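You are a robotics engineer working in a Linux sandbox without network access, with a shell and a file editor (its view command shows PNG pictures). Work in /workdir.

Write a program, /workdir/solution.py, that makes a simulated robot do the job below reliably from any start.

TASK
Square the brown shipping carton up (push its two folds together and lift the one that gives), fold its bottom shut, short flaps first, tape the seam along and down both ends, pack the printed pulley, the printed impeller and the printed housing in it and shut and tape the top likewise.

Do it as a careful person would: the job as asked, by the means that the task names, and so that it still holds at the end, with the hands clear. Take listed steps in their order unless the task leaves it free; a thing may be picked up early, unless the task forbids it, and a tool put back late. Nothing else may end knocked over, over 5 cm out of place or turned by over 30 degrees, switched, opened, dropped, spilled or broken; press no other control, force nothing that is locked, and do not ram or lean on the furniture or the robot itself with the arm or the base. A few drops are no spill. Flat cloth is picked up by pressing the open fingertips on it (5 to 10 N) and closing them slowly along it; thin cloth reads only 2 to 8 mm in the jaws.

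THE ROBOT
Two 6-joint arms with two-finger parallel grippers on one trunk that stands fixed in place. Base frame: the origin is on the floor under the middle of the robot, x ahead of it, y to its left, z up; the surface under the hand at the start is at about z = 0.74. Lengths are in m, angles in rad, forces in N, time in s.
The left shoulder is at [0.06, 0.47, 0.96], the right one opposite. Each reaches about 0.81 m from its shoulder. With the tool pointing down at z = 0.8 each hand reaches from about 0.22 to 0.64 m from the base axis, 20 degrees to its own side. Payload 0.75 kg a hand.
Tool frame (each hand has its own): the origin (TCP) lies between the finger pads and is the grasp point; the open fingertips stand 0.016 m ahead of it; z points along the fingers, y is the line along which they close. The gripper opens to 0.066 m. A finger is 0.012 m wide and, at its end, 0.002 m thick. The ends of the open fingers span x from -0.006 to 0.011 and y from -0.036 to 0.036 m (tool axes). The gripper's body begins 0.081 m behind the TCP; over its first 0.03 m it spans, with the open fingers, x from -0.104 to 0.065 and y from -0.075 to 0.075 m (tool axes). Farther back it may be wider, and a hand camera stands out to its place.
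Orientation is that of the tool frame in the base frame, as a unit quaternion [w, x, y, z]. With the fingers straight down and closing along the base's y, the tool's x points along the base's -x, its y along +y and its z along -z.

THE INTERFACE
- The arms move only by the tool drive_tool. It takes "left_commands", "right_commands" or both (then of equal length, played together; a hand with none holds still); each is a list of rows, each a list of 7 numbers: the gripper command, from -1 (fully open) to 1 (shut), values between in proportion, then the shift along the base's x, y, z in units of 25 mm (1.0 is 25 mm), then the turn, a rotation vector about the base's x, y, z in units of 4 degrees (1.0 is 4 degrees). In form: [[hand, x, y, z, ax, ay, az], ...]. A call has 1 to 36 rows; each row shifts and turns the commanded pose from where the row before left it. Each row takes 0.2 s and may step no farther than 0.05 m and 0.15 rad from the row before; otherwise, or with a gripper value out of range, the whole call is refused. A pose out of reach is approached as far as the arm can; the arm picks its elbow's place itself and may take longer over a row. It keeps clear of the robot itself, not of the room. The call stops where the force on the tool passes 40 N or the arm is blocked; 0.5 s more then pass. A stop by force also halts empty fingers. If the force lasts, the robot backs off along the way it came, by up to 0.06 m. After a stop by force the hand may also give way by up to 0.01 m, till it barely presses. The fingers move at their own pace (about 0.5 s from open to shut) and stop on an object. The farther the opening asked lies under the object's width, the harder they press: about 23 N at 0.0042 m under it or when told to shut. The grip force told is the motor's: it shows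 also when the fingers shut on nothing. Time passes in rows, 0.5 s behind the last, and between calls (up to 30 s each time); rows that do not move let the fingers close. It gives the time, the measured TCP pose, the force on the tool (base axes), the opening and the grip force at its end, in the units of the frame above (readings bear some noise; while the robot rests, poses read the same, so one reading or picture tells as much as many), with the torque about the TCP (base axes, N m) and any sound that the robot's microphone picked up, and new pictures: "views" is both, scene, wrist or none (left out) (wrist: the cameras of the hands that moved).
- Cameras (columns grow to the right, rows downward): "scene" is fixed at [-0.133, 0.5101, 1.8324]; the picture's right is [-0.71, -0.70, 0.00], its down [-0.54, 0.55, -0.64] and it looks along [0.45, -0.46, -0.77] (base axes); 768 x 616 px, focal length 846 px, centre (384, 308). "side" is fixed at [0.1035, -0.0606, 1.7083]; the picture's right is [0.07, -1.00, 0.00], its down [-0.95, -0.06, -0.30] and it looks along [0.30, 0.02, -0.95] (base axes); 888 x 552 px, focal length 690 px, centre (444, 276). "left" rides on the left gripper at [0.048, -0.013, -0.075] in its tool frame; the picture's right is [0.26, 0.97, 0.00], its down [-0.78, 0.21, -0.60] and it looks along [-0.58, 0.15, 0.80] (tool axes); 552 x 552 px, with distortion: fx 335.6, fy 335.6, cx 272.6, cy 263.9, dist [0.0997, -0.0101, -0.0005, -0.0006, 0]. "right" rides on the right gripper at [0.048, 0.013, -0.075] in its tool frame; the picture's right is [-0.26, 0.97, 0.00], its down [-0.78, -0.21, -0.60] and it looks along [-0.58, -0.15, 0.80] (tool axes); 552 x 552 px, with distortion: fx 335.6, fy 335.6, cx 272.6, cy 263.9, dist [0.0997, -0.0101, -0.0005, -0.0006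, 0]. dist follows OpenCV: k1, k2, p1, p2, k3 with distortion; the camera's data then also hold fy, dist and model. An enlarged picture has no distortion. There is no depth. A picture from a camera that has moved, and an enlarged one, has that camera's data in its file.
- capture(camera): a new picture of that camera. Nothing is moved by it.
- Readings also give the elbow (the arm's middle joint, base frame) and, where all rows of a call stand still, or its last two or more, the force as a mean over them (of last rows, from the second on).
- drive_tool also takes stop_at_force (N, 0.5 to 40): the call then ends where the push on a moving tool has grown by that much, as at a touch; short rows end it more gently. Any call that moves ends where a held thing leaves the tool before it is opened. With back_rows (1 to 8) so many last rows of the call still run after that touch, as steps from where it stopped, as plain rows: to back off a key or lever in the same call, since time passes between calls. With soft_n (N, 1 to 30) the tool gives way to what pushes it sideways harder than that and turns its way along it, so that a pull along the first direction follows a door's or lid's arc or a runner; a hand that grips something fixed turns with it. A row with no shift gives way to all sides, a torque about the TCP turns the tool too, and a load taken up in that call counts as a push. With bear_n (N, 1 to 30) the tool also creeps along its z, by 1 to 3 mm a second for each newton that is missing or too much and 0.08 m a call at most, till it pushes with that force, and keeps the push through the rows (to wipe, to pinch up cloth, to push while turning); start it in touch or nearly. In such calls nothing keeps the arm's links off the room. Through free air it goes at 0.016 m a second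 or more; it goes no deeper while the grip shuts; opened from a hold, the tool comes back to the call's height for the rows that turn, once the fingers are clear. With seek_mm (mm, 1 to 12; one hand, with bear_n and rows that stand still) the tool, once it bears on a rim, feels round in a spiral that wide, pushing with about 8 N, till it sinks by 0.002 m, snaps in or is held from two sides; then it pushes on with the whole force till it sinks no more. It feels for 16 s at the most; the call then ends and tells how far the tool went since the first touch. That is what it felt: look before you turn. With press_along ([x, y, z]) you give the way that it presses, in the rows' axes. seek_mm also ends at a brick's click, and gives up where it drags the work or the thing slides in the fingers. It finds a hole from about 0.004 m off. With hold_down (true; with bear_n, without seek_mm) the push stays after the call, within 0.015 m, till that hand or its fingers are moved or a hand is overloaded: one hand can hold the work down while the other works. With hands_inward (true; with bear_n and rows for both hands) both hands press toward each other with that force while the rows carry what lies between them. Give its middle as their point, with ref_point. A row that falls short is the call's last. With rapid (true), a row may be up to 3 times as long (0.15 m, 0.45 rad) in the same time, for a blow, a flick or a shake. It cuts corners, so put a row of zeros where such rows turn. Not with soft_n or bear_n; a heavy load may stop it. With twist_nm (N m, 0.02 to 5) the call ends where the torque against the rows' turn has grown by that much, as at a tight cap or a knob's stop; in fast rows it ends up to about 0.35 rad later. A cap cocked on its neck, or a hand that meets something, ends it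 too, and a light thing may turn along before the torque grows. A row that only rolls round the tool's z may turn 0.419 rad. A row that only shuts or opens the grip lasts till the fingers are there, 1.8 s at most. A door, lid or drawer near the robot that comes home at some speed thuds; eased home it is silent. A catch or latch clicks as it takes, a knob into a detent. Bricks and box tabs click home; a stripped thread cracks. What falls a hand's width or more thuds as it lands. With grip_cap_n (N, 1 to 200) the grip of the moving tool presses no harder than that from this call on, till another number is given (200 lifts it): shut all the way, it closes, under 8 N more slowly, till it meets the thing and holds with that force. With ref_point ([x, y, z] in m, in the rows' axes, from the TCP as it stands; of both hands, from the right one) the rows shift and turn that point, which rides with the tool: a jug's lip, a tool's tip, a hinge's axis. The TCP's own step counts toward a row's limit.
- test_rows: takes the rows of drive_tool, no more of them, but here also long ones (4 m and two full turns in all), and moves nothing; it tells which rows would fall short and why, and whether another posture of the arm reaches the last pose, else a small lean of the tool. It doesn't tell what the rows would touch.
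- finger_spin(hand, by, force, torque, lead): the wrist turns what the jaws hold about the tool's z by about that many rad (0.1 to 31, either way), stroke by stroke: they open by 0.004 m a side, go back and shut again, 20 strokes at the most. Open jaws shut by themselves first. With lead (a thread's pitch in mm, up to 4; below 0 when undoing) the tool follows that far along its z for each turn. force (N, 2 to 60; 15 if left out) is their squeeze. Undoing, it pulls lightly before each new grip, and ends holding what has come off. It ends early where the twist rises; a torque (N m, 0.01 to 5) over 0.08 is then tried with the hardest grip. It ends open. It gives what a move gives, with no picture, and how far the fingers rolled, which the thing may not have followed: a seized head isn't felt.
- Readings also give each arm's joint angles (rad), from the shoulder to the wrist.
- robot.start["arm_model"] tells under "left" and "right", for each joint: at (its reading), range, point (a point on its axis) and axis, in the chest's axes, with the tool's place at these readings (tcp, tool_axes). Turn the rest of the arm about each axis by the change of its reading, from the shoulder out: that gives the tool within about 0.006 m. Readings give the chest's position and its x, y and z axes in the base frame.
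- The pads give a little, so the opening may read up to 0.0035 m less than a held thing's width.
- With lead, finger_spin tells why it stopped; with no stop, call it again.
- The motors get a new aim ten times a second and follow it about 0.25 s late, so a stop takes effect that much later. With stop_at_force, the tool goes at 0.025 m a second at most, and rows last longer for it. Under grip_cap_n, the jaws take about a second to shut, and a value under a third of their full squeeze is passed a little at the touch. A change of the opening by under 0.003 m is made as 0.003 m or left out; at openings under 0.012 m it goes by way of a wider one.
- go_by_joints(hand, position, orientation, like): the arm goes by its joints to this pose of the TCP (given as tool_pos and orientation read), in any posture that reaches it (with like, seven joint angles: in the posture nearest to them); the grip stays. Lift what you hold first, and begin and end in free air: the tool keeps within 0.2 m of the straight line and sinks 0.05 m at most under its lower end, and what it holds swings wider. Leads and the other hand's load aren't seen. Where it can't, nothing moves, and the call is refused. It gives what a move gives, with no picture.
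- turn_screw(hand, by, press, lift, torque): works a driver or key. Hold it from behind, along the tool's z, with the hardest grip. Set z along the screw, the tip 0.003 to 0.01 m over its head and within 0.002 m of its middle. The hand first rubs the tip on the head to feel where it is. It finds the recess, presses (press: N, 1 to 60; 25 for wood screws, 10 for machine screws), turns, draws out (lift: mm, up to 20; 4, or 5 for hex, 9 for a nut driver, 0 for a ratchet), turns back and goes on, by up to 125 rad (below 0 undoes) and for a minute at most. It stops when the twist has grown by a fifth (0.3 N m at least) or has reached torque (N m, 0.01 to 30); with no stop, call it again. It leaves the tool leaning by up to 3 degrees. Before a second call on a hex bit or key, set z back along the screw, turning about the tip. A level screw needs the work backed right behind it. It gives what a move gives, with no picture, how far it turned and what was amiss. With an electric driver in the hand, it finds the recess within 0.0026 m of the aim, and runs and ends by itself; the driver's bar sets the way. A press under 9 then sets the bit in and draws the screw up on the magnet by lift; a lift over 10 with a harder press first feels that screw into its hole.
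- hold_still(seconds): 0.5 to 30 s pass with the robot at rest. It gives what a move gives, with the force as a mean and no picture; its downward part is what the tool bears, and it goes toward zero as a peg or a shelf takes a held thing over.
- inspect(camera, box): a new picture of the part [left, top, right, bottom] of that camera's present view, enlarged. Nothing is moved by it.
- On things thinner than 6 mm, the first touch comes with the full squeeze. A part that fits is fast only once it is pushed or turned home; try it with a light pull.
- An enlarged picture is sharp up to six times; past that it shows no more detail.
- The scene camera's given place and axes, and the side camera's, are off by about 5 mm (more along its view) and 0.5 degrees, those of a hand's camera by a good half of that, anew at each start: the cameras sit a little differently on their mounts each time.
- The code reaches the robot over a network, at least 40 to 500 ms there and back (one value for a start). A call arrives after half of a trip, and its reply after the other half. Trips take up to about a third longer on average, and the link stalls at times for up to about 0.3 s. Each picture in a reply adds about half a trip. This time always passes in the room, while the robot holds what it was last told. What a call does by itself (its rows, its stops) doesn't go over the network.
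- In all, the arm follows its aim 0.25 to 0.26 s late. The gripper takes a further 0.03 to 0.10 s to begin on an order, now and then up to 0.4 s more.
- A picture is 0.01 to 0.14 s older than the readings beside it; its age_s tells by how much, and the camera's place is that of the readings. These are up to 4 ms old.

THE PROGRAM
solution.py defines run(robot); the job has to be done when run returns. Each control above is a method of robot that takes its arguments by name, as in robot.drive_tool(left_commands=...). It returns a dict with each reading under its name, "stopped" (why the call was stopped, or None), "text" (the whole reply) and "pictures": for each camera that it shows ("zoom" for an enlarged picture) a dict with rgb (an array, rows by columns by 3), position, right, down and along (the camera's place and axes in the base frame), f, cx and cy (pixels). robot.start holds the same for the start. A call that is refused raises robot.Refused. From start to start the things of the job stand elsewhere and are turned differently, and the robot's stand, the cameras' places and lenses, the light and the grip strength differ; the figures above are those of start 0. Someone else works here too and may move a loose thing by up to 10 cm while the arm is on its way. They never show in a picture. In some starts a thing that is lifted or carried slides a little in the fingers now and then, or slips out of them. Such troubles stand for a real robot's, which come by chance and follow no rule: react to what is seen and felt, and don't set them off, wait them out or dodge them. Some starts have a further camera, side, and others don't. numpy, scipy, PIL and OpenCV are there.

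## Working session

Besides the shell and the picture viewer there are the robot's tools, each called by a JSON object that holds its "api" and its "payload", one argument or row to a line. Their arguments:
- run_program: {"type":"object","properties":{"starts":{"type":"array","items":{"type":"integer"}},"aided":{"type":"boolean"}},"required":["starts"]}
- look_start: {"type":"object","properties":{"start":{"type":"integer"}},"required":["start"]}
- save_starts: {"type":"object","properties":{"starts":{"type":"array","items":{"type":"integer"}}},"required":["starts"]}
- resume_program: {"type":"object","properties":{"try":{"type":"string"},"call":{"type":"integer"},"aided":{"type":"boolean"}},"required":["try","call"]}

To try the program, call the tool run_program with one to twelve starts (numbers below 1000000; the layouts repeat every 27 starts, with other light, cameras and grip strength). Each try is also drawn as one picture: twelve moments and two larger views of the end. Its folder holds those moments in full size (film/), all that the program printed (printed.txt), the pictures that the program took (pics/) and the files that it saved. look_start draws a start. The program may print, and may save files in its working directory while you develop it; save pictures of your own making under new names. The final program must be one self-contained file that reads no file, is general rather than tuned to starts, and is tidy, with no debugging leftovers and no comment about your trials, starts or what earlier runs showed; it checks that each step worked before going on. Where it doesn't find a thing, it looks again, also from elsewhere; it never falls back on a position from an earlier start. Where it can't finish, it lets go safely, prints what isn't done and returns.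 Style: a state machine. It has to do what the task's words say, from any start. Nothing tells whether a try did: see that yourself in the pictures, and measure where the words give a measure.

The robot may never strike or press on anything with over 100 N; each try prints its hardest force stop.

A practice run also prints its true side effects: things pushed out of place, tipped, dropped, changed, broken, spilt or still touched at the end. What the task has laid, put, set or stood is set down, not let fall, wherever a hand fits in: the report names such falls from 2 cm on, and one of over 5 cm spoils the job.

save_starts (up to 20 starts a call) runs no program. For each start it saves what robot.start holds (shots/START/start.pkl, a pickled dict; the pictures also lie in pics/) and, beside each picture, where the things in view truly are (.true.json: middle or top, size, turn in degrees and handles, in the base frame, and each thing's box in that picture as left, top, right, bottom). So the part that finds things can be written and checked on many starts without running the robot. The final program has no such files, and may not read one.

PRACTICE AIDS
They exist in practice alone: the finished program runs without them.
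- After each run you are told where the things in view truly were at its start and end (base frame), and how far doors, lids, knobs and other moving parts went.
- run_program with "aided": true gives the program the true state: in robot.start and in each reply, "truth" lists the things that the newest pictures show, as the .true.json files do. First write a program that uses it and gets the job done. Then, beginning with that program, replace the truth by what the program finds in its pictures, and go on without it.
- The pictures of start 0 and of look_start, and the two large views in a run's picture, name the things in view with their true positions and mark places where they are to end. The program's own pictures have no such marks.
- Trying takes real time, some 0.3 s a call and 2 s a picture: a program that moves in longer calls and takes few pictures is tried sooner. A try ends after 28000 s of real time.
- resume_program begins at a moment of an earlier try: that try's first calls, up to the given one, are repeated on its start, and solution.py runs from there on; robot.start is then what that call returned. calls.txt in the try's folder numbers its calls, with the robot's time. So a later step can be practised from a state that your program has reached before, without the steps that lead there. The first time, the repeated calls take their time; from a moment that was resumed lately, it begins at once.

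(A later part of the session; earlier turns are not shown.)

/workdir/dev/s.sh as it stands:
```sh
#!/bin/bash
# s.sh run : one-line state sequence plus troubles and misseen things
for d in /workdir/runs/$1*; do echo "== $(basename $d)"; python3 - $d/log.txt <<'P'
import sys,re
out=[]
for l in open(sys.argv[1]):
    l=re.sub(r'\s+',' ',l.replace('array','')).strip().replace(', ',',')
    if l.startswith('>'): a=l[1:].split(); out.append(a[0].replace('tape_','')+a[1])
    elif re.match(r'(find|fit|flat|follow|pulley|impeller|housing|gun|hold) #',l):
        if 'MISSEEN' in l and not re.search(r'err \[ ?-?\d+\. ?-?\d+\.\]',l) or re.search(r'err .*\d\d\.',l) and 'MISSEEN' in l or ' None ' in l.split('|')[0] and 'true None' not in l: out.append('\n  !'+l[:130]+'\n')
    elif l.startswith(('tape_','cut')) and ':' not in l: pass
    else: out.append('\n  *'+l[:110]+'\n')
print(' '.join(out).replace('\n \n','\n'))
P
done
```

```bash
cd /workdir; dev/s.sh 067
```

```text
== 067_start136
calibrate#0 
  *calibrate: the cameras' pictures of the table do not agree
 calibrate#21 survey#32 clear#57 lay#118 square_up#134 roll#165 fold_short#184 turn#201 fold_long#215 
  !fit #237 BOT(368,-49) y0 sq90 f[2,90,88,90] | true BOT(363,-53) y-0 sq88 f[90,90,90,90] d75 MISSEEN
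  *fold_long: the long flaps are not held shut
 fold_long#252 
  !fit #271 BOT(357,-46) y-0 sq90 f[2,90,86,90] | true BOT(352,-50) y-1 sq88 f[90,90,90,90] d75 MISSEEN
  *fold_long: the long flaps are not held shut
 fold_long#286 
  !fit #306 BOT(347,-43) y-1 sq90 f[2,90,87,90] | true BOT(341,-46) y-1 sq88 f[90,90,90,90] d75 MISSEEN
  *fold_long: the long flaps are not held shut
 roll#321 fold_long#340 
  !fit #362 BOT(360,-45) y-0 sq90 f[2,90,86,90] | true BOT(355,-48) y-0 sq87 f[90,90,90,90] d75 MISSEEN
  *fold_long: the long flaps are not held shut
  *HALT
  *END #372 t=592 cpu=61 mem=471

== 067_start138
calibrate#0 survey#11 clear#36 lay#99 square_up#115 roll#145 fold_short#164 turn#182 fold_long#196 take_gun#218 far_wall#238 seam#249 near_wall#280 cut#296 return_gun#306 roll#321 spread#340 pack#355 pack#382 pack#411 turn#439 fold_short#453 turn#471 fold_long#485 take_gun#507 far_wall#526 seam#537 near_wall#568 
  *tape_near_wall: the tape does not take on the end wall
 return_gun#647 fold_long#662 take_gun#684 far_wall#703 seam#714 near_wall#745 cut#761 return_gun#772 finish#787 
  *The carton is packed and taped shut.
  *END #788 t=1214 cpu=96 mem=476

== 067_start141
calibrate#0 survey#11 
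  !impeller #31 [515. 59.] err [12. -4.] False ('MISSEEN',[0.503,0.063,0.754])
  !housing #31 [ 620. -143.] err [11. -9.] -1 ('MISSEEN',[0.609,-0.134,0.757])
 clear#36 
  !pulley #73 [438. 359.] err [10. -2.] False ('MISSEEN',[0.428,0.361,0.755])
 clear#98 lay#123 square_up#138 roll#167 
  !find #186 BOT(399,-1) y90 sq89 f[-2,-2,-1,124] | true BOT(392,4) y91 sq89 f[0,0,0,0] d70 MISSEEN
 fold_short#186 
  !follow #189 BOT(401,-2) y91 sq89 f[-2,-2,-1,124] | true BOT(392,5) y91 sq89 f[0,0,0,0] d69 MISSEEN
  *fold_short: stopped in row 1 (right hand): the force on the tool passed its limit at 43 N (the readings are fr
 turn#207 fold_short#221 turn#239 fold_long#253 take_gun#275 far_wall#297 seam#334 
  *tape_seam: the roller has left the top of the carton
 return_gun#360 fold_long#375 
  *fold_long: stopped in row 1 (right hand): the force on the tool passed its limit at 40 N (the readings are fro
 fold_long#396 
  *fold_long: stopped in row 1 (right hand): the force on the tool passed its limit at 40 N (the readings are fro
 roll#417 fold_long#436 take_gun#458 far_wall#479 seam#516 near_wall#548 
  *tape_near_wall: the tape does not take on the end wall
  *HALT
  *END #627 t=833 cpu=81 mem=473

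== 067_start142
calibrate#0 survey#11 clear#36 
  !housing #96 None err None None ('MISSEEN',[0.322,0.498,0.757])
 lay#101 
  *lay: right hand out of reach,approached as far as the arm can
 lay#124 
  *lay: right hand out of reach,approached as far as the arm can
 lay#143 
  *lay: right hand out of reach,approached as far as the arm can
 lay#162 
  *lay: right hand out of reach,approached as far as the arm can
 lay#181 
  *lay: right hand out of reach,approached as far as the arm can
  *HALT
  *END #195 t=270 cpu=16 mem=477

== 067_start157
calibrate#0 survey#11 clear#36 clear#98 lay#123 
  *lay: right hand out of reach,approached as far as the arm can
 lay#146 square_up#161 roll#192 fold_short#211 turn#228 fold_long#242 take_gun#264 far_wall#285 seam#296 near_wall#327 cut#343 return_gun#354 roll#369 spread#388 pack#403 pack#430 pack#459 turn#486 fold_short#500 turn#518 fold_long#532 take_gun#553 far_wall#575 seam#586 near_wall#618 cut#634 return_gun#644 finish#659 
  *The carton is packed and taped shut.
  *END #660 t=1063 cpu=92 mem=473

== 067_start159
calibrate#0 
  *calibrate: the cameras' pictures of the table do not agree
 calibrate#21 survey#32 clear#57 clear#121 lay#146 square_up#161 roll#192 
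  !housing #211 None err None None ('MISSEEN',[0.431,0.366,0.757])
 fold_short#211 turn#227 
  !impeller #241 None err None None ('MISSEEN',[0.346,0.341,0.754])
  !housing #241 None err None None ('MISSEEN',[0.431,0.366,0.757])
 fold_long#241 take_gun#263 far_wall#283 seam#294 near_wall#326 cut#342 return_gun#353 roll#368 
  !impeller #387 [536. 489.] err [190. 148.] False ('MISSEEN',[0.346,0.341,0.754])
 spread#387 
  !housing #404 None err None None ('MISSEEN',[0.431,0.366,0.757])
 pack#404 
  !housing #431 None err None None ('MISSEEN',[0.431,0.366,0.757])
 pack#431 
  !impeller #436 None err None None ('MISSEEN',[0.346,0.341,0.754])
  !impeller #439 None err None None ('MISSEEN',[0.346,0.341,0.754])
  !impeller #441 None err None None ('MISSEEN',[0.346,0.341,0.754])
  !impeller #460 [530. 484.] err [184. 143.] False ('MISSEEN',[0.346,0.341,0.754])
 pack#465 
  !impeller #470 None err None None ('MISSEEN',[0.346,0.341,0.754])
  !impeller #473 None err None None ('MISSEEN',[0.346,0.341,0.754])
  !impeller #475 None err None None ('MISSEEN',[0.346,0.341,0.754])
  !impeller #494 [531. 483.] err [185. 142.] False ('MISSEEN',[0.346,0.341,0.754])
 pack#499 
  !impeller #504 None err None None ('MISSEEN',[0.346,0.341,0.754])
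  !impeller #507 None err None None ('MISSEEN',[0.346,0.341,0.754])
  !impeller #509 None err None None ('MISSEEN',[0.346,0.341,0.754])
  !impeller #528 [530. 485.] err [184. 144.] False ('MISSEEN',[0.346,0.341,0.754])
 pack#533 
  *pack: stopped in row 1 (left hand): the force on the tool passed its limit at 47 N (the readings are from afte
 pack#550 
  *HALT
  *END #550 t=758 cpu=71 mem=472
```

```bash
cd /workdir; cat src/30_cams.py src/40_carton.py
```

```text
# ----------------------------------------------------------------- cameras

COLOURS = {  # lowest and highest hue in degrees, least saturation
    "table": (75, 203, 0.15), "brown": (15, 55, 0.1), "red": (-70, 10, 0.2), "yellow": (37, 72, 0.42),
    "navy": (214, 250, 0.52), "orange": (22, 39, 0.42), "blue": (205, 224, 0.45)}


class View:
    """One picture, freed of its distortion, with its camera's lens and true pose."""

    def __init__(self, name, picture, arms, edge=0.0):
        self.name, self.rgb, self.layers, self.edge = name, np.ascontiguousarray(picture["rgb"]), {}, edge
        self.robot = [solid for hand in HANDS for solid in arm_solids(hand, arms.joints(hand), arms.gap(hand))]
        self.focal = vec(picture["f"], picture.get("fy") or picture["f"])
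        self.centre = vec(picture["cx"], picture["cy"]) - 0.5
        self.size = np.array(self.rgb.shape[1::-1])
        if picture.get("dist") is not None:
            lens = np.vstack([np.column_stack([np.diag(self.focal), self.centre]), EZ])
            self.rgb = cv2.undistort(self.rgb, lens, np.asarray(picture["dist"], float))
        R = np.column_stack([picture[key] for key in ("right", "down", "along")])
        self.pose = self.told = Pose(picture["position"], Rotation.from_matrix(R).as_matrix())
        self.joints = {hand: arms.told_joints(hand) for hand in HANDS}
        if name in HANDS:
            self.mount = arms.told_pose(name).inverse() @ self.told

    def correct(self, zero, errors):
        """Puts the camera where it truly is, given the joints' zero errors and the mounts' errors."""
        error = errors.get(self.name, np.zeros(6))
        base = self.told
        if self.name in HANDS:
            base = forward(self.name, self.joints[self.name] + zero[self.name]) @ self.mount
        self.pose = base @ Pose(error[:3], turn(error[3:]))
        return self

    def pixel(self, points):
        """Where points show; those behind the camera land far outside."""
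        d = (np.asarray(points, float) - self.pose.p) @ self.pose.R
        px = d[..., :2] / np.maximum(d[..., 2:], 0.01) * self.focal + self.centre
        return np.where(d[..., 2:] > 0.01, np.clip(px, -1e4, 1e4), -1e4)

    def ray(self, pixels):
        n = (np.asarray(pixels, float) - self.centre) / self.focal
        return np.concatenate([n, np.ones(n.shape[:-1] + (1,))], -1) @ self.pose.R.T

    def sample(self, image, points, blend=cv2.INTER_LINEAR):
        """The image's values at a grid of points; zero outside the picture."""
        px = self.pixel(points).astype(np.float32)
        return cv2.remap(image, px[..., 0], px[..., 1], blend)

    def mask(self, colour):
        """1 where the picture has that colour, else 0."""
        if colour not in self.layers:
            smooth = cv2.GaussianBlur(self.rgb.astype(np.float32), (0, 0), 0.8)
            hue, saturation, value = cv2.split(cv2.cvtColor(smooth, cv2.COLOR_RGB2HSV))
            low, high, least = COLOURS[colour]
            fits = ((hue - low) % 360 < high - low) & (saturation > least) & (saturation * value > 9)
            if colour == "brown":  # in a strong light card looks grey, which can be told only against the table
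                x, y = self.backdrop()
                fits |= (saturation < 0.15) & (value > 85) & (x > 0.27) & (x < 0.57) & (np.abs(y) < 0.6)
            self.layers[colour] = fits.astype(np.float32)
        return self.layers[colour]

    def backdrop(self):
        """For each pixel the x and y at which its ray meets the table's plane."""
        rays = self.ray(np.stack(np.meshgrid(*map(np.arange, self.size)), -1))
        return np.moveaxis(self.pose.p + rays * (TABLE - self.pose.p[2]) / np.minimum(rays[..., 2:], -1e-3), -1, 0)[:2]

    def clear(self):
        """0 where the robot's own arms are in the picture, else 1."""
        clear = np.ones(self.size[::-1], np.float32)
        for solid in self.robot:
            window, mask = self.outline([solid], 4)
            clear[window] *= 1 - cv2.dilate(mask, box_kernel(9))
        return clear

    def evidence(self, colour):
        """How much each pixel speaks for a thing of that colour: the table rules it out, anything else may hide it."""
        if ("for", colour) not in self.layers:
            doubt, seen = 0.15, self.mask(colour)
            if colour == "brown":  # the floor in front of the table may be brown too
                doubt, seen = 0.03, seen * np.where(self.backdrop()[0] > self.edge, 1, 0.05).astype(np.float32)
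            self.layers["for", colour] = (1 + doubt) * seen - (1 - doubt) * self.mask("table") * self.clear() - doubt
        return self.layers["for", colour]

    def slopes(self):
        """The products xx, xy and yy of the picture's slopes in colour."""
        if "slopes" not in self.layers:
            light = cv2.GaussianBlur(np.log(self.rgb.astype(np.float32) + 25), (0, 0), 1.2)
            x, y = (cv2.Sobel(light, -1, k, 1 - k, scale=1 / 8) for k in (1, 0))
            products = np.stack([(a * b).mean(-1) for a, b in ((x, x), (x, y), (y, y))], -1)
            self.layers["slopes"] = products * self.clear()[..., None]
        return self.layers["slopes"]

    def outline(self, solids, margin=0):
        """The pixels that some convex solids cover, as a window of the picture and a mask in it."""
        corners = [self.pixel(solid) for solid in solids]
        every = np.concatenate(corners)
        low = np.clip(every.min(0).astype(int) - margin, 0, self.size)
        high = np.clip(every.max(0).astype(int) + margin + 2, 0, self.size)
        if (high <= low).any() or every.min() <= -1e4:
            return np.s_[:1, :1], np.zeros((1, 1), np.uint8)
        mask = np.zeros((high - low)[::-1], np.uint8)
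        for px in corners:
            cv2.fillConvexPoly(mask, cv2.convexHull(np.round((px - low) * 8).astype(np.int32)), 1, shift=3)
        return np.s_[low[1]:high[1], low[0]:high[0]], mask


class Map:
    """A grid over the table, rows along x and columns along y."""

    def __init__(self, cell, xs=(0.12, 0.84), ys=(-0.8, 0.7)):
        self.cell, self.corner = cell, vec(xs[0], ys[0])
        self.xy = np.stack(np.meshgrid(np.arange(*xs, cell), np.arange(*ys, cell), indexing="ij"), -1)

    def at(self, z):
        return np.concatenate([self.xy, np.full(self.xy.shape[:2] + (1,), z)], -1)

    def index(self, point):
        i = np.round((np.asarray(point)[..., :2] - self.corner) / self.cell).astype(int)
        return np.clip(i[..., 0], 0, self.xy.shape[0] - 1), np.clip(i[..., 1], 0, self.xy.shape[1] - 1)


def box_kernel(n):
    return np.ones((n, n), np.uint8)


class Calibration:
    """Finds the joints' zero errors and the cameras' true mounts by matching the table's grain between pictures."""

    GRID = Map(0.00125)
    PATCH = 22

    def __init__(self, views):
        self.views = views
        self.names = sorted({view.name for view in views})
        spread = [[0.02, 0.01, 0.01, 0.05, 0.04, 0.05]] * 2
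        spread += [[0.003] * 3 + [0.005] * 3 if name in HANDS else [0.006] * 3 + [0.009] * 3 for name in self.names]
        self.spread = np.concatenate(spread)
        self.values = np.zeros(len(self.spread))
        self.apply(self.values)

    def apply(self, values):
        parts = values.reshape(-1, 6)
        self.zero, self.errors = dict(zip(HANDS, parts)), dict(zip(self.names, parts[2:]))
        for view in self.views:
            view.correct(self.zero, self.errors)

    def grain(self, view):
        """The table's grain as seen from straight above, and where it is seen."""
        points = self.GRID.at(TABLE)
        green = cv2.morphologyEx(view.mask("table").astype(np.uint8), cv2.MORPH_CLOSE, box_kernel(5))
        seen = view.sample(cv2.erode(green, box_kernel(5)), points, cv2.INTER_NEAREST).astype(np.float32)
        seen *= np.linalg.norm(points - view.pose.p, axis=-1) * 0.45 < view.pose.p[2] - TABLE
        light = view.sample(np.log(cv2.GaussianBlur(view.rgb.sum(-1).astype(np.float32), (0, 0), 0.7) + 20), points)
        fine, coarse = (cv2.GaussianBlur(light * seen, (0, 0), s) / (cv2.GaussianBlur(seen, (0, 0), s) + 1e-3)
                        for s in (0.9, 3.5))
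        return np.clip((fine - coarse) * seen, -0.1, 0.1), cv2.blur(seen, (2 * self.PATCH + 1,) * 2)

    def match(self, a, b, reach, stride):
        """Points of the map a and where their grain lies on the map b."""
        (grain_a, cover_a), (grain_b, cover_b) = a, b
        w, pairs = self.PATCH, []
        wide = cv2.copyMakeBorder(grain_b, reach, reach, reach, reach, cv2.BORDER_CONSTANT)
        usable = (cover_a > 0.85) & (cover_b > (0.4 if reach > 20 else 0.8))
        for i, j in np.argwhere(usable[w:-w:stride, w:-w:stride]) * stride + w:
            score = cv2.matchTemplate(wide[i - w:i + w + 2 * reach + 1, j - w:j + w + 2 * reach + 1],
                                      grain_a[i - w:i + w + 1, j - w:j + w + 1], cv2.TM_CCORR)
            m, n = np.unravel_index(score.argmax(), score.shape)
            if not (0 < m < 2 * reach and 0 < n < 2 * reach):
                continue
            found = wide[i - w + m:i + w + m + 1, j - w + n:j + w + n + 1]
            if score[m, n] > 0.35 * norm(found) * norm(grain_a[i - w:i + w + 1, j - w:j + w + 1]):
                peak = [0.5 * (s[0] - s[2]) / (s[0] - 2 * s[1] + s[2] - 1e-12)
                        for s in (score[m - 1:m + 2, n], score[m, n - 1:n + 2])]
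                pairs.append([self.GRID.xy[i, j], self.GRID.xy[i, j] + (vec(m, n) - reach + peak) * self.GRID.cell])
        if len(pairs) < 8:
            return None
        pairs = np.array(pairs)
        _, agree = cv2.estimateAffine2D(pairs[:, 0] * 1000, pairs[:, 1] * 1000, ransacReprojThreshold=4)
        pairs = pairs[agree[:, 0] > 0]
        if len(pairs) < 8 or agree.mean() < 0.25:
            return None
        pairs = pairs[::math.ceil(len(pairs) / 24)]
        return np.concatenate([pairs, np.full((len(pairs), 2, 1), TABLE)], -1)

    def refine(self, reach, stride):
        """One round of matching and fitting. Gives the matched pictures of each camera and the error left."""
        maps = [self.grain(view) for view in self.views]
        ties = []
        for i, a in enumerate(self.views):
            for j, b in enumerate(self.views[:i]):
                pairs = self.match(maps[i], maps[j], reach, stride)
                if pairs is not None:
                    ties.append((i, a.pixel(pairs[:, 0]), j, b.pixel(pairs[:, 1])))
        if not ties:
            return {}, math.inf
        owner = np.concatenate([np.full(len(tie[1]), tie[k]) for k in (0, 2) for tie in ties])
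        pixels = np.concatenate([tie[k] for k in (1, 3) for tie in ties])
        rays = {i: self.views[i].ray(pixels[owner == i]) @ self.views[i].pose.R for i in set(owner)}

        def misfit(values):
            self.apply(values)
            points = np.zeros((len(owner), 2))
            for i, ray in rays.items():
                camera = self.views[i].pose
                d = ray @ camera.R.T
                points[owner == i] = camera.p[:2] + d[:, :2] * (TABLE - camera.p[2]) / d[:, 2:]
            first, second = np.split(points, 2)
            return np.concatenate([(first - second).ravel() / 0.001, values / self.spread])

        fit = least_squares(misfit, self.values, x_scale=self.spread, loss="soft_l1", max_nfev=15)
        self.values = fit.x
        self.apply(self.values)
        matched = {name: sum(self.views[i].name == name for i in rays) for name in self.names}
        return matched, float(np.median(np.abs(fit.fun[:-len(self.values)]))) * 0.001

    def run(self):
        for reach, stride in ((48, 24), (24, 24), (8, 22), (4, 22)):
            matched, error = self.refine(reach, stride)
        return all(matched.get(hand, 0) >= 4 for hand in HANDS) and error < 0.001


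SURVEY = np.radians([[41, 24, 62, -2, 92, -92], [89, 10, 106, -68, 92, -74], [71, -7, 130, -97, 44, -64],
                     [41, 28, 63, 1, 86, 107], [-24, -27, 144, 74, 58, 94], [-44, -44, 155, 68, 78, 24]])
PARK = np.radians([0, -40, 120, 0, 85, 0])


def peering(hand, target, azimuth, dip, distance):
    """A pose from which the hand's camera sees the target clear of the fingers. The angles are in degrees."""
    R = leaning(heading(rad(azimuth)), dip + 21)
    return Pose(target - R @ (unit(vec(-0.36, 0.09 * SIDE[hand], 0.93)) * distance + vec(0.048, 0, -0.075)), R)


def lookouts(hand, target, cameras, distance=0.42):
    """Poses from which to peer at a target, first those that leave the fixed cameras' view of it free."""
    found = []
    for swing, dip in itertools.product((0, 20, 40, 60, -20), (45, 35, 57)):
        pose = peering(hand, target, -SIDE[hand] * (90 - swing), dip, distance)
        if ease(hand, [pose]) > 0.1:
            _, elbow, wrist = links(hand, inverse(hand, pose))
            arm = np.concatenate([np.linspace(pose.p, wrist, 4), np.linspace(wrist, elbow, 5)])
            free = [np.linalg.norm(np.cross(arm - camera, unit(target - camera)), axis=1).min() for camera in cameras]
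            found.append((abs(swing) + abs(dip - 45) - 1000 * np.minimum(free, 0.19).sum(), pose))
    return [pose for _, pose in sorted(found, key=lambda entry: entry[0])]


# ------------------------------------------------------------------ carton

LONG, WIDE, FLAP, CARD, TAPE = 0.22, 0.15, 0.075, 0.0035, 0.048
WALLS = ("front", "left", "back", "right")
SHORT_WALLS, LONG_WALLS = ("left", "right"), ("front", "back")
CREASE = {"front": 0.0513, "back": 0.0513, "left": 0.0475, "right": 0.0475}  # from a wall's middle to its flaps
TOP, BOTTOM = 1, -1


class Carton:
    """The carton's place and shape. Its x runs to the left wall, y to the back wall and z to the top flaps.

    It rests with one end up (TOP or BOTTOM), or lies with a wall down. The angle between the front and the left
    wall is its square; a flap's angle is 0 in line with its wall and 90 when shut. Both are in degrees.
    """

    def __init__(self, rest, place, yaw, square=90.0, flaps=None, taped=()):
        self.rest, self.yaw, self.square, self.taped = rest, yaw, square, taped
        self.flaps = {key: 90.0 if key[1] in taped else (flaps or {}).get(key, 0.0)
                      for key in itertools.product(WALLS, (TOP, BOTTOM))}
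        if rest in WALLS:
            middle, along, out, _ = self.wall(rest)
            R, height = np.array([along, np.cross(-out, along), -out]), middle @ out + CARD / 2
        else:
            R = np.diag([1.0, rest, rest])
            height = max(CREASE[wall] + max(FLAP * math.cos(rad(self.flaps[wall, -rest])), CARD / 2) for wall in WALLS)
        self.pose = Pose(vec(place[0], place[1], TABLE + height), turn(EZ * yaw) @ R)

    def but(self, **changes):
        """A copy with some things changed."""
        flaps = {**self.flaps, **changes.pop("flaps", {})}
        kept = {"rest": self.rest, "place": self.pose.p, "yaw": self.yaw, "square": self.square, "taped": self.taped}
        return Carton(**{**kept, **changes}, flaps=flaps)

    def moved(self, motion):
        """The carton as it comes to rest after this motion."""
        pose = motion @ self.pose
        downs = {**{wall: self.wall(wall)[2] for wall in WALLS}, TOP: -EZ, BOTTOM: EZ}
        rest = min(downs, key=lambda key: pose.R[2] @ downs[key])
        along = pose.R @ (self.wall(rest)[1] if rest in WALLS else EX)
        return self.but(rest=rest, place=pose.p, yaw=bearing(along))

    def wall(self, name):
        """A wall's middle, its level direction and its outward normal in the carton's axes, and its length."""
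        slant = vec(-math.cos(rad(self.square)), math.sin(rad(self.square)), 0)
        sign = 1 if name in ("front", "left") else -1
        if name in LONG_WALLS:
            middle, along, length = -sign * slant * WIDE / 2, sign * EX, LONG
        else:
            middle, along, length = sign * EX * LONG / 2, sign * slant, WIDE
        out = vec(along[1], -along[0], 0)
        return middle + out * CARD / 2, along, out, length

    def hinge(self, name):
        """The middle of the crease of a wall's upper flap, and the wall's outward normal."""
        middle, _, out, _ = self.wall(name)
        return self.pose @ (middle + EZ * self.rest * CREASE[name]), self.pose.R @ out

    def facing(self, walls):
        """Which of two opposite walls faces which hand."""
        return dict(zip(HANDS, sorted(walls, key=lambda wall: -self.pose.R[1] @ self.wall(wall)[2])))

    def upper(self, walls):
        """The angles of these walls' upper flaps."""
        return [self.flaps[wall, self.rest] for wall in walls]

    def panels(self):
        """The corners of the walls and flaps: for each wall the wall itself, its top flap and its bottom flap."""
        quads = []
        for name in WALLS:
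            middle, along, out, length = self.wall(name)
            side, rise = along * (length + CARD) / 2, EZ * CREASE[name]
            quads.append([middle - side - rise, middle + side - rise, middle + side + rise, middle - side + rise])
            for end in (TOP, BOTTOM):
                angle, root, side = rad(self.flaps[name, end]), middle + rise * end, along * (length / 2 - 0.003)
                reach = (EZ * end * math.cos(angle) - out * math.sin(angle)) * FLAP
                quads.append([root - side, root + side, root + side + reach, root - side + reach])
        return self.pose @ np.array(quads)

    def edges(self):
        """The lines that show on the carton and its tape, as pairs of points, and how clearly each does."""
        quads, weights = self.panels(), np.ones((len(WALLS), 3, 4))
        weights[:, 0] = 0, 1, 0, 0
        weights[:, 1:, 0] = [[min(abs(self.flaps[wall, end]) / 40, 1) for end in (TOP, BOTTOM)] for wall in WALLS]
        weights[:, 1:, 2] = [end not in self.taped for end in (TOP, BOTTOM)]
        lines, weights = list(np.stack([quads, np.roll(quads, -1, 1)], 2).reshape(-1, 2, 3)), list(weights.ravel())
        x, z = LONG / 2 + 2 * CARD, CREASE["front"] + CARD
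        for end, y in itertools.product(self.taped, (-TAPE / 2, TAPE / 2)):
            run = self.pose @ np.array([[-x, y, 0], [-x, y, z * end], [x, y, z * end], [x, y, 0]])
            lines += list(zip(run, run[1:]))
            weights += [1, 1.5, 1]
        return np.array(lines), np.array(weights)

    def apart(self, other):
        """The farthest that a corner of the walls lies from its like."""
        return float(np.linalg.norm(self.panels()[::3] - other.panels()[::3], axis=-1).max())
```

```bash
cd /workdir; cat src/50_sight.py src/60_ground.py
```

```text
# ------------------------------------------------------------------- sight


def cylinder(u, v, radius, low, high):
    ring = np.linspace(0, 2 * math.pi, 20, endpoint=False)
    return np.array([[u + radius * math.cos(t), v + radius * math.sin(t), z] for z in (low, high) for t in ring])


# A shape gives, for each colour, convex solids in the thing's own axes, with the origin on its underside.
PARTS = {"pulley": {"red": [cylinder(0, 0, 0.026, 0, 0.02), cylinder(0, 0, 0.01, 0, 0.03)]},
         "impeller": {"navy": [cylinder(0, 0, 0.0265, 0, 0.024)]},
         "housing": {"yellow": [block((-0.03, 0.03), (-0.02, 0.02), (0, 0.034)),
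                                block((-0.038, 0.038), (-0.022, 0.022), (0, 0.003))]}}
ON_EDGE = Pose(vec(0, 0.013, 0.026), turn(EX * math.pi / 2))
TAPE_RUN = np.array([[u, v, z] for u, v in ((0.081, 0.0376), (0.1318, -0.0574), (0.138, -0.063)) for z in (0.004, 0.053)])
HANDLE = block((-0.153, -0.033), (-0.0285, -0.0085), (0.014, 0.044))
GUN = {"orange": [cylinder(0.0355, 0.009, 0.054, 0.004, 0.053), TAPE_RUN],
       "blue": [cylinder(0.0355, 0.009, 0.037, 0.05, 0.054), HANDLE]}
GUN_FRAME = block((-0.045, 0.155), (-0.063, 0.0), (0, 0.055))
WORKTOP = Map(0.005, (0.14, 0.72), (-0.8, 0.66))


def placed(x, y, yaw, z=TABLE):
    return Pose(vec(x, y, z), turn(EZ * yaw))


def climb(score, values, steps, halvings=4):
    """Seeks the highest score near the given values, one value at a time and in ever smaller steps."""
    values = np.array(values, float)
    best = score(values)
    for k in range(halvings + 1):
        before = -math.inf
        while best > before:
            before = best
            for step in np.concatenate([np.diag(steps), -np.diag(steps)]) / 2 ** k:
                while (trial := score(values + step)) > best + 1e-6:
                    values, best = values + step, trial
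    return best, values


def cover(views, shape, pose):
    """The evidence under a shape's outlines."""
    total = 0.0
    for view in views:
        for colour, solids in shape.items():
            window, mask = view.outline([pose @ solid for solid in solids])
            total += float((view.evidence(colour)[window] * mask).sum())
    return total


def likeness(views, shape, pose):
    """From 0 to 1: how well the two best views show the shape's colours inside its outlines and not around them."""
    marks = []
    for view in views:
        inside = around = area = 0.0
        for colour, solids in shape.items():
            halo = 1 + int(0.012 * view.focal[0] / norm(pose.p - view.pose.p))
            window, mask = view.outline([pose @ solid for solid in solids], halo)
            seen = view.mask(colour)[window]
            inside += (seen * mask).sum()
            around += (seen * (cv2.dilate(mask, box_kernel(2 * halo + 1)) - mask)).sum()
            area += mask.sum()
        marks.append((inside - around) / (area + 60))
    return float(np.mean(sorted(marks)[-2:]))


def spots(views, colour, z, radius, count, grid=WORKTOP):
    """The places where the views, laid over each other at that height, show most of a colour."""
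    points = grid.at(z)
    votes = sum(view.sample(view.evidence(colour), points) for view in views)
    votes = cv2.GaussianBlur(votes, (0, 0), 0.5 * radius / grid.cell)
    found = []
    for _ in range(count):
        found.append(grid.xy[np.unravel_index(votes.argmax(), votes.shape)])
        votes[np.linalg.norm(grid.xy - found[-1], axis=-1) < 2.5 * radius] = -1e3
    return found


def around(place, reach):
    return Map(0.005, (place[0] - reach, place[0] + reach), (place[1] - reach, place[1] + reach))


def fit_shape(views, shape, places, yaws, z=TABLE):
    """The best pose of a shape that lies at one of the places, and its likeness."""
    fits = []
    for place in places:
        def score(values):
            return cover(views, shape, placed(*values, z))

        start = max((climb(score, [*place[:2], yaw], [0.008, 0.008, 0], 0) for yaw in yaws), key=lambda fit: fit[0])
        pose = placed(*climb(score, start[1], [0.004, 0.004, 0.16 if len(yaws) > 1 else 0], 3)[1], z)
        fits.append((pose, likeness(views, shape, pose)))
    return max(fits, key=lambda fit: fit[1])


def find_part(views, name, gun, grid=WORKTOP, z=TABLE):
    """A part's pose, with its y along the line on which to grip it, and whether any line will do; or None."""
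    shape, yaws = PARTS[name], np.radians([0, 30, 60, 90, 120, 150])
    (colour, solids), = shape.items()
    places = spots(views, colour, z + 0.018, 0.025, 5 if grid is WORKTOP else 2, grid)
    if gun:
        body = gun @ np.linspace((-0.15, -0.0185, 0), (0.06, 0.005, 0), 12)
        places = [place for place in places if np.linalg.norm(body[:, :2] - place, axis=1).min() > 0.05]
    if not places:
        return None
    pose, mark = fit_shape(views, shape, places, yaws if name == "housing" else [0], z)
    if name != "housing" and mark < 0.75:
        edge, edge_mark = fit_shape(views, {colour: [ON_EDGE @ solid for solid in solids]}, places, yaws, z)
        if edge_mark > max(mark + 0.1, 0.5):
            return edge, False
    return (pose, name != "housing") if mark > 0.4 else None


def find_gun(views, grid=WORKTOP):
    """The pose of the tape gun as it lies on the table, or None."""
    hub = vec(0.0355, 0.009, 0)
    shape = {colour: [solid - hub for solid in solids] for colour, solids in GUN.items()}
    places = spots(views, "blue", TABLE + 0.053, 0.04, 4, grid)
    pose, mark = fit_shape(views, shape, places, np.radians(np.arange(0, 360, 15)))
    return pose - pose.R @ hub if mark > 0.3 and likeness(views, {"blue": shape["blue"]}, pose) > 0.3 else None


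def handle_is_at(views, gun):
    """Whether close views show the gun's handle within a finger's width of its place."""
    pose, mark = fit_shape(views, {"blue": [Pose(np.zeros(3), gun.R) @ HANDLE]}, [gun.p], [0])
    return mark > 0.2 and norm((pose.p - gun.p) @ gun.R * (0.55, 1, 0)) < 0.014


EDGE_STEPS = (np.arange(10) + 0.5) / 10


def carton_score(views, carton, edges=True):
    """How well the carton's outline covers brown, and how well its edges lie on edges of the pictures."""
    quads = carton.panels()
    total = cover(views, {"brown": quads}, Pose(np.zeros(3), np.eye(3)))
    if not edges:
        return total
    lines, weights = carton.edges()
    first, last = lines[:, 0], lines[:, 1]
    points = first[:, None] + (last - first)[:, None] * EDGE_STEPS[:, None]
    origin, u, v = quads[:, 0], quads[:, 1] - quads[:, 0], quads[:, 3] - quads[:, 0]
    dual = np.linalg.inv(np.stack([u, v, np.cross(u, v)], -1))
    local = np.einsum("qij,esqj->esqi", dual, points[:, :, None] - origin)
    for view in views:
        eye = np.einsum("qij,qj->qi", dual, view.pose.p - origin)
        share = local[..., 2] / (local[..., 2] - eye[:, 2] + 1e-12)
        hit = local[..., :2] + share[..., None] * (eye[:, :2] - local[..., :2])
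        hidden = ((share > 0.004) & (share < 1) & (np.abs(hit - 0.5) < 0.49).all(-1)).any(-1)
        dx, dy = (view.pixel(last) - view.pixel(first)).T[..., None]
        length = np.hypot(dx, dy) + 1e-6
        xx, xy, yy = np.moveaxis(view.sample(view.slopes(), points), -1, 0)
        across = np.sqrt(np.maximum(xx * dy * dy - 2 * xy * dx * dy + yy * dx * dx, 0)) / length
        marks = (np.tanh(across / 0.04) - 0.3) * (~hidden & (xx > 0)) * np.minimum(length, 500)
        total += 0.8 * float(weights @ marks.sum(-1))
    return total


def fit_carton(views, carton, walls=WALLS, squares=True, edges=True):
    """Fits the carton's place, its square and the upper flaps of these walls, starting from the one given."""
    keys = [(wall, carton.rest) for wall in walls if carton.rest not in WALLS + carton.taped]
    keys = [key for key in keys if key[0] in LONG_WALLS or min(carton.upper(LONG_WALLS)) < 30]

    def build(values):
        return carton.but(place=values[:2], yaw=values[2], square=float(np.clip(values[3], 2, 135)),
                          flaps=dict(zip(keys, values[4:])))

    def rough(values):
        return carton_score(views, build(values), False)

    def fine(values):
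        return carton_score(views, build(values)) - 15 * np.minimum(np.abs(values - start)[4:], 40).sum()

    start = values = vec(*carton.pose.p[:2], carton.yaw, carton.square, *(carton.flaps[key] for key in keys))
    steps = vec(0.004, 0.004, 0.04, 4 * squares, *[4] * len(keys))
    best, values = climb(rough, values, steps * (np.arange(len(steps)) < 4) * 4, 2)
    for _ in range((1 + bool(keys)) * edges):
        for i in range(4, len(values)):
            trials = [np.where(np.arange(len(values)) == i, angle, values) for angle in range(-75, 126, 3)]
            values = max(trials + [values], key=fine)
        best, values = climb(fine, values, steps, 3)
    return best, build(values)


def carton_likeness(views, carton):
    return likeness(views, {"brown": list(carton.panels() - carton.pose.p)}, Pose(carton.pose.p, np.eye(3)))


def best_carton(views, guesses, keep, walls=WALLS, squares=True):
    """The guesses are fitted by their outlines, and the best of them by their edges too."""
    rough = sorted((fit_carton(views, guess, (), squares, False) for guess in guesses), key=lambda fit: -fit[0])
    kept = []
    for _, carton in rough:
        if len(kept) < keep and all(carton.rest != other.rest or carton.apart(other) > 0.01 for other in kept):
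            kept.append(carton)
    return max((fit_carton(views, carton, walls, squares) for carton in kept), key=lambda fit: fit[0])


def find_flat_carton(views):
    guesses = [Carton("front", place, rad(yaw), 2) for place in spots(views, "brown", TABLE + 0.01, 0.12, 2)
               for yaw in (30, 90, 150)]
    carton = best_carton(views, guesses, 1, squares=False)[1]
    fits = [fit_carton(views, carton.but(yaw=carton.yaw + flip), squares=False) for flip in (0, math.pi)]
    carton = max(fits, key=lambda fit: fit[0])[1]
    return carton if carton_likeness(views, carton) > 0.6 else None


def find_carton(views, guesses, anyhow):
    """The carton, if it is much like one of the guesses (the likeliest first); with anyhow, also if it is not."""
    place, = spots(views, "brown", guesses[0].pose.p[2], 0.1, 1, around(guesses[0].pose.p, 0.25))
    fits = [best_carton(views, [guess, guess.but(place=place)], 1) for guess in guesses]
    score, carton = max(fits, key=lambda fit: fit[0] * (1.02 if fit is fits[0] else 1))
    if anyhow or carton.square > 20 and carton.apart(guesses[0]) > 0.04:
        turns = [Pose(np.zeros(3), turn(EZ * rad(yaw)) @ turn(axis * math.pi / 2)) for yaw in (0, 45, 90, 135)
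                 for axis in (0 * EX, EX, -EX, EY, -EY, 2 * EX)]
        others = [guesses[0].moved(motion).but(place=place) for motion in turns]
        other_score, other = best_carton(views, others + [others[0].but(square=20)], 5)
        carton = other if other_score > 1.03 * score else carton
    return carton if carton_likeness(views, carton) > (0.6 if anyhow else 0.78) else None


def follow_carton(views, carton):
    """The carton's present place, its shape being known."""
    place, = spots(views, "brown", carton.pose.p[2], 0.1, 1, around(carton.pose.p, 0.15))
    return best_carton(views, [carton, carton.but(place=place)], 2, (), False)[1]


def gun_hold(dip, u=-0.052, w=0.024):
    """The hand's pose in the gun's axes."""
    return Pose(vec(u, -0.0185, w), axes(slanted(EX, dip), y=-EY))


SEATED = gun_hold(42, -0.052, 0.022)  # the end of the handle rests against the hand


def fit_hold(views, tool):
    """How the gun sits in the hand: it can swing between the pads and slide along them."""
    def score(values):
        return cover(views, GUN, tool @ gun_hold(*values).inverse()) - 8 * (((values - usual) / spread) ** 2).sum()

    usual, spread = vec(43, -0.052, 0.023), vec(5, 0.003, 0.002)
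    return gun_hold(*climb(score, usual, spread, 3)[1])


# ------------------------------------------------------------------ ground

HAND_BODY = np.concatenate(hand_solids(0.066))
STAND_EDGE, STAND_TOP = 0.165, 0.85  # the robot's own platform
BARE = np.where(WORKTOP.xy[..., 0] < STAND_EDGE, STAND_TOP, TABLE)
GRIP_HEIGHT = 0.022  # of the grasp point over a part's underside


def solids_of(shape, pose):
    return [pose @ solid for solids in shape.values() for solid in solids]


def stamp(heights, solids):
    """A height map with these solids standing on it."""
    heights = heights.copy()
    for solid in solids:
        mask = np.zeros(heights.shape, np.uint8)
        cv2.fillConvexPoly(mask, cv2.convexHull(np.stack(WORKTOP.index(solid)[::-1], -1).astype(np.int32)), 1)
        heights[mask > 0] = np.maximum(heights[mask > 0], solid[:, 2].max())
    return heights


def clearance(heights, points):
    """How far, up to 6 cm, the points stay from all that stands on a height map."""
    near = (heights > TABLE) & (np.linalg.norm(WORKTOP.xy - points[:, :2].mean(0), axis=-1) < 0.3)
    near &= heights > points[:, 2].min() - 0.06
    aside = cdist(points[:, :2], WORKTOP.xy[near])
    return float(np.hypot(aside, np.maximum(points[:, 2:] - heights[near], 0)).min(initial=0.06))


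def bare_table(views, z=TABLE):
    """The places of the worktop's map that the views, laid over each other at that height, show as table."""
    green = sum(view.sample(view.mask("table"), WORKTOP.at(z)) > 0.9 for view in views)
    seen = green > 0.22 * sum(view.sample(np.ones_like(view.mask("table")), WORKTOP.at(z)) for view in views)
    return cv2.morphologyEx(seen.astype(np.uint8), cv2.MORPH_CLOSE, box_kernel(3)) > 0


def table_edge(views):
    x, y = WORKTOP.xy[:, 0, 0], WORKTOP.xy[0, :, 1]
    return float(x[np.argmax(bare_table(views)[:, np.abs(y) < 0.55].mean(1) > 0.3)])


class Ground:
    """The heights of what stands on the table and is no part of the job, and the depth of the free room."""

    def __init__(self, views, edge, known):
        x, y = np.moveaxis(WORKTOP.xy, -1, 0)
        table = bare_table(views)
        job = cv2.dilate((stamp(np.zeros(x.shape), known) > 0).astype(np.uint8), box_kernel(9)) > 0
        end = y[0, np.argmax(table.mean(0) > 0.1)]
        taken = ~table & ~job & (x > edge + 0.02) & (y > end + 0.03)
        taken = cv2.morphologyEx(taken.astype(np.uint8), cv2.MORPH_OPEN, box_kernel(3)) > 0
        behind = np.maximum.accumulate(taken, axis=0)
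        slope = behind * 0.03 + 1.5 * WORKTOP.cell * np.cumsum(behind, axis=0)
        self.heights = np.maximum(TABLE + np.where(bare_table(views, TABLE + 0.05), 0.04 * taken, slope), BARE)
        self.depth = float(x[taken & (y > -0.12) & (y < 0.12)].min(initial=0.72))


def grips(hand, part, any_line, dips, skew=0):
    """The poses in which a hand can take a part that stands so, or set it down so."""
    angles = range(0, 360, 15) if any_line else {skew, -skew, 180 + skew, 180 - skew}
    poses = (Pose(part.p + EZ * GRIP_HEIGHT, leaning(part.R @ heading(rad(angle)), dip)) for dip in dips for angle in angles)
    return [pose for pose in poses if ease(hand, [pose + EZ * 0.09, pose]) > 0.03]


def roomiest(hand, poses, heights):
    """Of some poses the one with room for the hand, an easy posture and steep fingers; or None."""
    def worth(pose):
        room = min(clearance(heights, pose @ HAND_BODY), 0.02)
        return 100 * room + 2 * min(ease(hand, [pose]), 0.2) - pose.R[2, 2] - 0.05 * abs(inverse(hand, pose)[5])

    return max(poses, key=worth, default=None)
```

```bash
cd /workdir; cat src/10_geo.py
```

```text
import itertools
import math
from collections import Counter

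import cv2
import numpy as np
from scipy.optimize import least_squares
from scipy.spatial.distance import cdist
from scipy.spatial.transform import Rotation

# ---------------------------------------------------------------- geometry

TABLE = 0.74
TIP = 0.016  # from the grasp point to the fingertips
HANDS = ("left", "right")
SIDE, OTHER = {"left": 1.0, "right": -1.0}, {"left": "right", "right": "left"}
rad, deg = math.radians, math.degrees


def vec(*a):
    return np.array(a, float)


EX, EY, EZ = np.eye(3)


def norm(v):
    return float(np.linalg.norm(v))


def unit(v):
    return np.asarray(v, float) / norm(v)


def turn(v):
    """Rotation matrix of a rotation vector."""
    return cv2.Rodrigues(np.asarray(v, float))[0]


def turn_of(R):
    """Rotation vector of a rotation matrix."""
    return Rotation.from_matrix(R).as_rotvec()


def heading(a):
    return vec(math.cos(a), math.sin(a), 0)


def bearing(v):
    return math.atan2(v[1], v[0])


def level(v):
    return vec(v[0], v[1], 0)


def wrap(a, period=2 * math.pi):
    return (a + period / 2) % period - period / 2


def axes(z, x=None, y=None):
    """Tool axes with the fingers along z, and x or y as near as can be to the one given."""
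    z = unit(z)
    x = np.cross(y, z) if x is None else np.asarray(x, float)
    x = unit(x - z * (x @ z))
    return np.column_stack([x, np.cross(z, x), z])


def slanted(toward, dip):
    """The direction that points along a level vector and dips by so many degrees."""
    return unit(toward) * math.cos(rad(dip)) - EZ * math.sin(rad(dip))


class Pose:
    """A place and three axes."""

    def __init__(self, p, R):
        self.p, self.R = np.asarray(p, float), np.asarray(R, float)

    def __matmul__(self, other):
        if isinstance(other, Pose):
            return Pose(self.p + self.R @ other.p, self.R @ other.R)
        return self.p + np.asarray(other, float) @ self.R.T

    def __add__(self, shift):
        return Pose(self.p + shift, self.R)

    def __sub__(self, shift):
        return Pose(self.p - shift, self.R)

    def inverse(self):
        return Pose(-self.R.T @ self.p, self.R.T)

    def about(self, centre, rotvec):
        S = turn(rotvec)
        return Pose(centre + S @ (self.p - centre), S @ self.R)

    def toward(self, other, t):
        return Pose(self.p + t * (other.p - self.p), turn(t * turn_of(other.R @ self.R.T)) @ self.R)

    def apart(self, other):
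        return norm(other.p - self.p), norm(turn_of(other.R @ self.R.T))


class Trouble(Exception):
    """A step did not work out."""


# -------------------------------------------------------------- kinematics

SHOULDER = {hand: vec(0.06, 0.47 * SIDE[hand], 0.96) for hand in HANDS}
UPPER_ARM, ELBOW_SET, FOREARM, WRIST = math.hypot(0.3, 0.06), math.atan2(0.06, 0.3), 0.3, 0.2
JOINT_RANGE = np.array([[-3.05, 3.05], [-1.81, 1.22], [0.035, 3.10], [-3.05, 3.05], [-1.83, 2.19], [-3.05, 3.05]])
FLANGE = np.array([[0, 0, 1.0], [0, 1, 0], [-1, 0, 0]])


def links(hand, q):
    """The tool's pose, the elbow and the wrist at these joint angles."""
    s = -SIDE[hand]
    waist = turn(EZ * s * q[0])
    elbow = SHOULDER[hand] + waist @ turn(EY * (q[1] + ELBOW_SET)) @ EZ * UPPER_ARM
    forearm = waist @ turn(EY * (q[1] + q[2] - math.pi / 2))
    wrist = elbow + forearm @ EX * FOREARM
    tool = forearm @ turn(EX * s * q[3]) @ turn(EY * q[4]) @ turn(EX * s * q[5])
    return Pose(wrist + tool @ EX * WRIST, tool @ FLANGE), elbow, wrist


def forward(hand, q):
    return links(hand, q)[0]


def inverse(hand, pose, margin=0.0):
    """Joint angles for a pose (elbow up, wrist bent forward), or None if out of reach."""
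    s = -SIDE[hand]
    d = pose.p - pose.R[:, 2] * WRIST - SHOULDER[hand]
    span, out = norm(d), math.hypot(d[0], d[1])
    c = (UPPER_ARM ** 2 + span ** 2 - FOREARM ** 2) / (2 * UPPER_ARM * span)
    if abs(c) > 1:
        return None
    waist, lean = math.atan2(d[1], d[0]), math.atan2(out, d[2]) - math.acos(c)
    dip = math.atan2(UPPER_ARM * math.cos(lean) - d[2], out - UPPER_ARM * math.sin(lean))
    M = (turn(EZ * waist) @ turn(EY * dip)).T @ pose.R @ FLANGE.T
    q = vec(s * waist, lean - ELBOW_SET, dip - lean + ELBOW_SET + math.pi / 2, s * math.atan2(M[1, 0], -M[2, 0]),
            math.acos(np.clip(M[0, 0], -1, 1)), s * math.atan2(M[0, 1], M[0, 2]))
    inside = (q > JOINT_RANGE[:, 0] + margin).all() and (q < JOINT_RANGE[:, 1] - margin).all()
    return q if inside and q[4] > margin else None


def ease(hand, path):
    """How far, in rad, the arm stays from its limits, from full stretch and from a straight wrist along a path."""
    track = [inverse(hand, pose) for pose in path]
    if any(q is None for q in track) or np.abs(np.diff(track, axis=0)).max(initial=0) > 1.2:
        return -1.0
    q = np.array(track)
    return min((q - JOINT_RANGE[:, 0]).min(), (JOINT_RANGE[:, 1] - q).min(), q[:, 4].min() - 0.25, q[:, 2].min() / 2 - 0.25)


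def above(hand, pose, height):
    """The pose raised by so much, or by as much of it as the arm reaches with ease."""
    return next((pose + EZ * h for h in np.linspace(height, 0, 9) if ease(hand, [pose + EZ * h]) > 0), pose)


def tip_at(point, R, corner=(0, 0, 0)):
    """The pose with these axes that has the fingertip, or a corner so far beside it, at the point."""
    return Pose(point - R @ (EZ * TIP + corner), R)


def leaning(toward, dip):
    """Tool axes that point along a level vector and dip, with the jaws level and the camera on the underside."""
    return axes(slanted(toward, dip), y=np.cross(EZ, toward))


def block(us, vs, zs):
    return np.array([[u, v, z] for u in us for v in vs for z in zs])


def hand_solids(gap):
    """Convex solids in the tool's axes: the two fingers, their rail, the two boxes on it and the wrist."""
    cuts = (TIP, 0.006, 0.002), (0, 0.008, 0.01), (-0.045, 0.025, 0.033)
    fingers = [np.concatenate([block((-half, half), (side * gap / 2, side * (gap / 2 + thick)), [z]) for z, half, thick in cuts])
               for side in (1, -1)]
    return fingers + [block((-0.022, 0.022), (-0.078, 0, 0.078), (-0.075, -0.11)), block((0.035, 0.065), (-0.03, 0.03), (-0.07, -0.1)),
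                      block((-0.11, -0.05), (-0.021, 0.021), (-0.085, -0.14)), block((-0.03, 0.03), (-0.03, 0.03), (-0.045, -0.2))]


def arm_solids(hand, q, gap):
    """The hand and the forearm as convex solids in the base frame."""
    tool, elbow, wrist = links(hand, q)
    cube = block(*[(-0.04, 0.04)] * 3)
    return [tool @ solid for solid in hand_solids(gap)] + [np.concatenate([wrist + cube, elbow + cube])]
```

```bash
cd /workdir; ls runs/067_start136/pics | head -40 | tr '\n' ' '; head -14 runs/067_start136/calls.txt | cut -c1-120; cat runs/067_start136/pics/001_left.json | head -c 900; ls dev
```

```text
000_left.json 000_left.png 000_right.json 000_right.png 000_scene.json 000_scene.png 000_side.json 000_side.png 001_left.json 001_left.png 001_right.json 001_right.png 002_left.json 002_left.png 002_right.json 002_right.png 004_left.json 004_left.png 004_right.json 004_right.png 005_left.json 005_left.png 005_right.json 005_right.png 007_left.json 007_left.png 007_right.json 007_right.png 008_left.json 008_left.png 008_right.json 008_right.png 014_scene.json 014_scene.png 015_side.json 015_side.png 028_left.json 028_left.png 028_right.json 028_right.png 1 4.4 s drive_tool
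2 8.3 s drive_tool
3 11.3 s drive_tool
4 19.3 s drive_tool
5 23.3 s drive_tool
6 26.2 s drive_tool
7 32.5 s drive_tool
8 33.4 s go_by_joints
9 34.3 s go_by_joints
10 34.5 s capture
11 34.8 s capture
12 48.9 s drive_tool
13 50.0 s drive_tool
14 51.2 s drive_tool
{"position": [0.4265, 0.0884, 1.0773], "right": [-0.9857, 0.1585, -0.0571], "down": [0.0989, 0.819, 0.5651], "along": [0.1363, 0.5514, -0.8231], "f": 335.6, "cx": 272.6, "cy": 263.9, "fy": 335.6, "dist": [0.0997, -0.0101, -0.0005, -0.0006, 0], "model": "radial", "age_s": 0.029}a1.py
a2.py
a3.py
a4.py
a5.py
a6.py
a7.py
a8.py
base.py
cam.py
dbg.py
dry.py
e1.py
e10.py
e11.py
e12.py
e13.py
e14.py
e15.py
e2.py
e3.py
e4.py
e5.py
e6.py
e7.py
e8.py
e9.py
ed.py
eg.py
ev.py
h.py
j.py
kin.py
lg.py
lib.py
mk.sh
old.py
p.sh
r1.py
s.sh
shots.py
sv.py
t.py
v.sh
x.py
```

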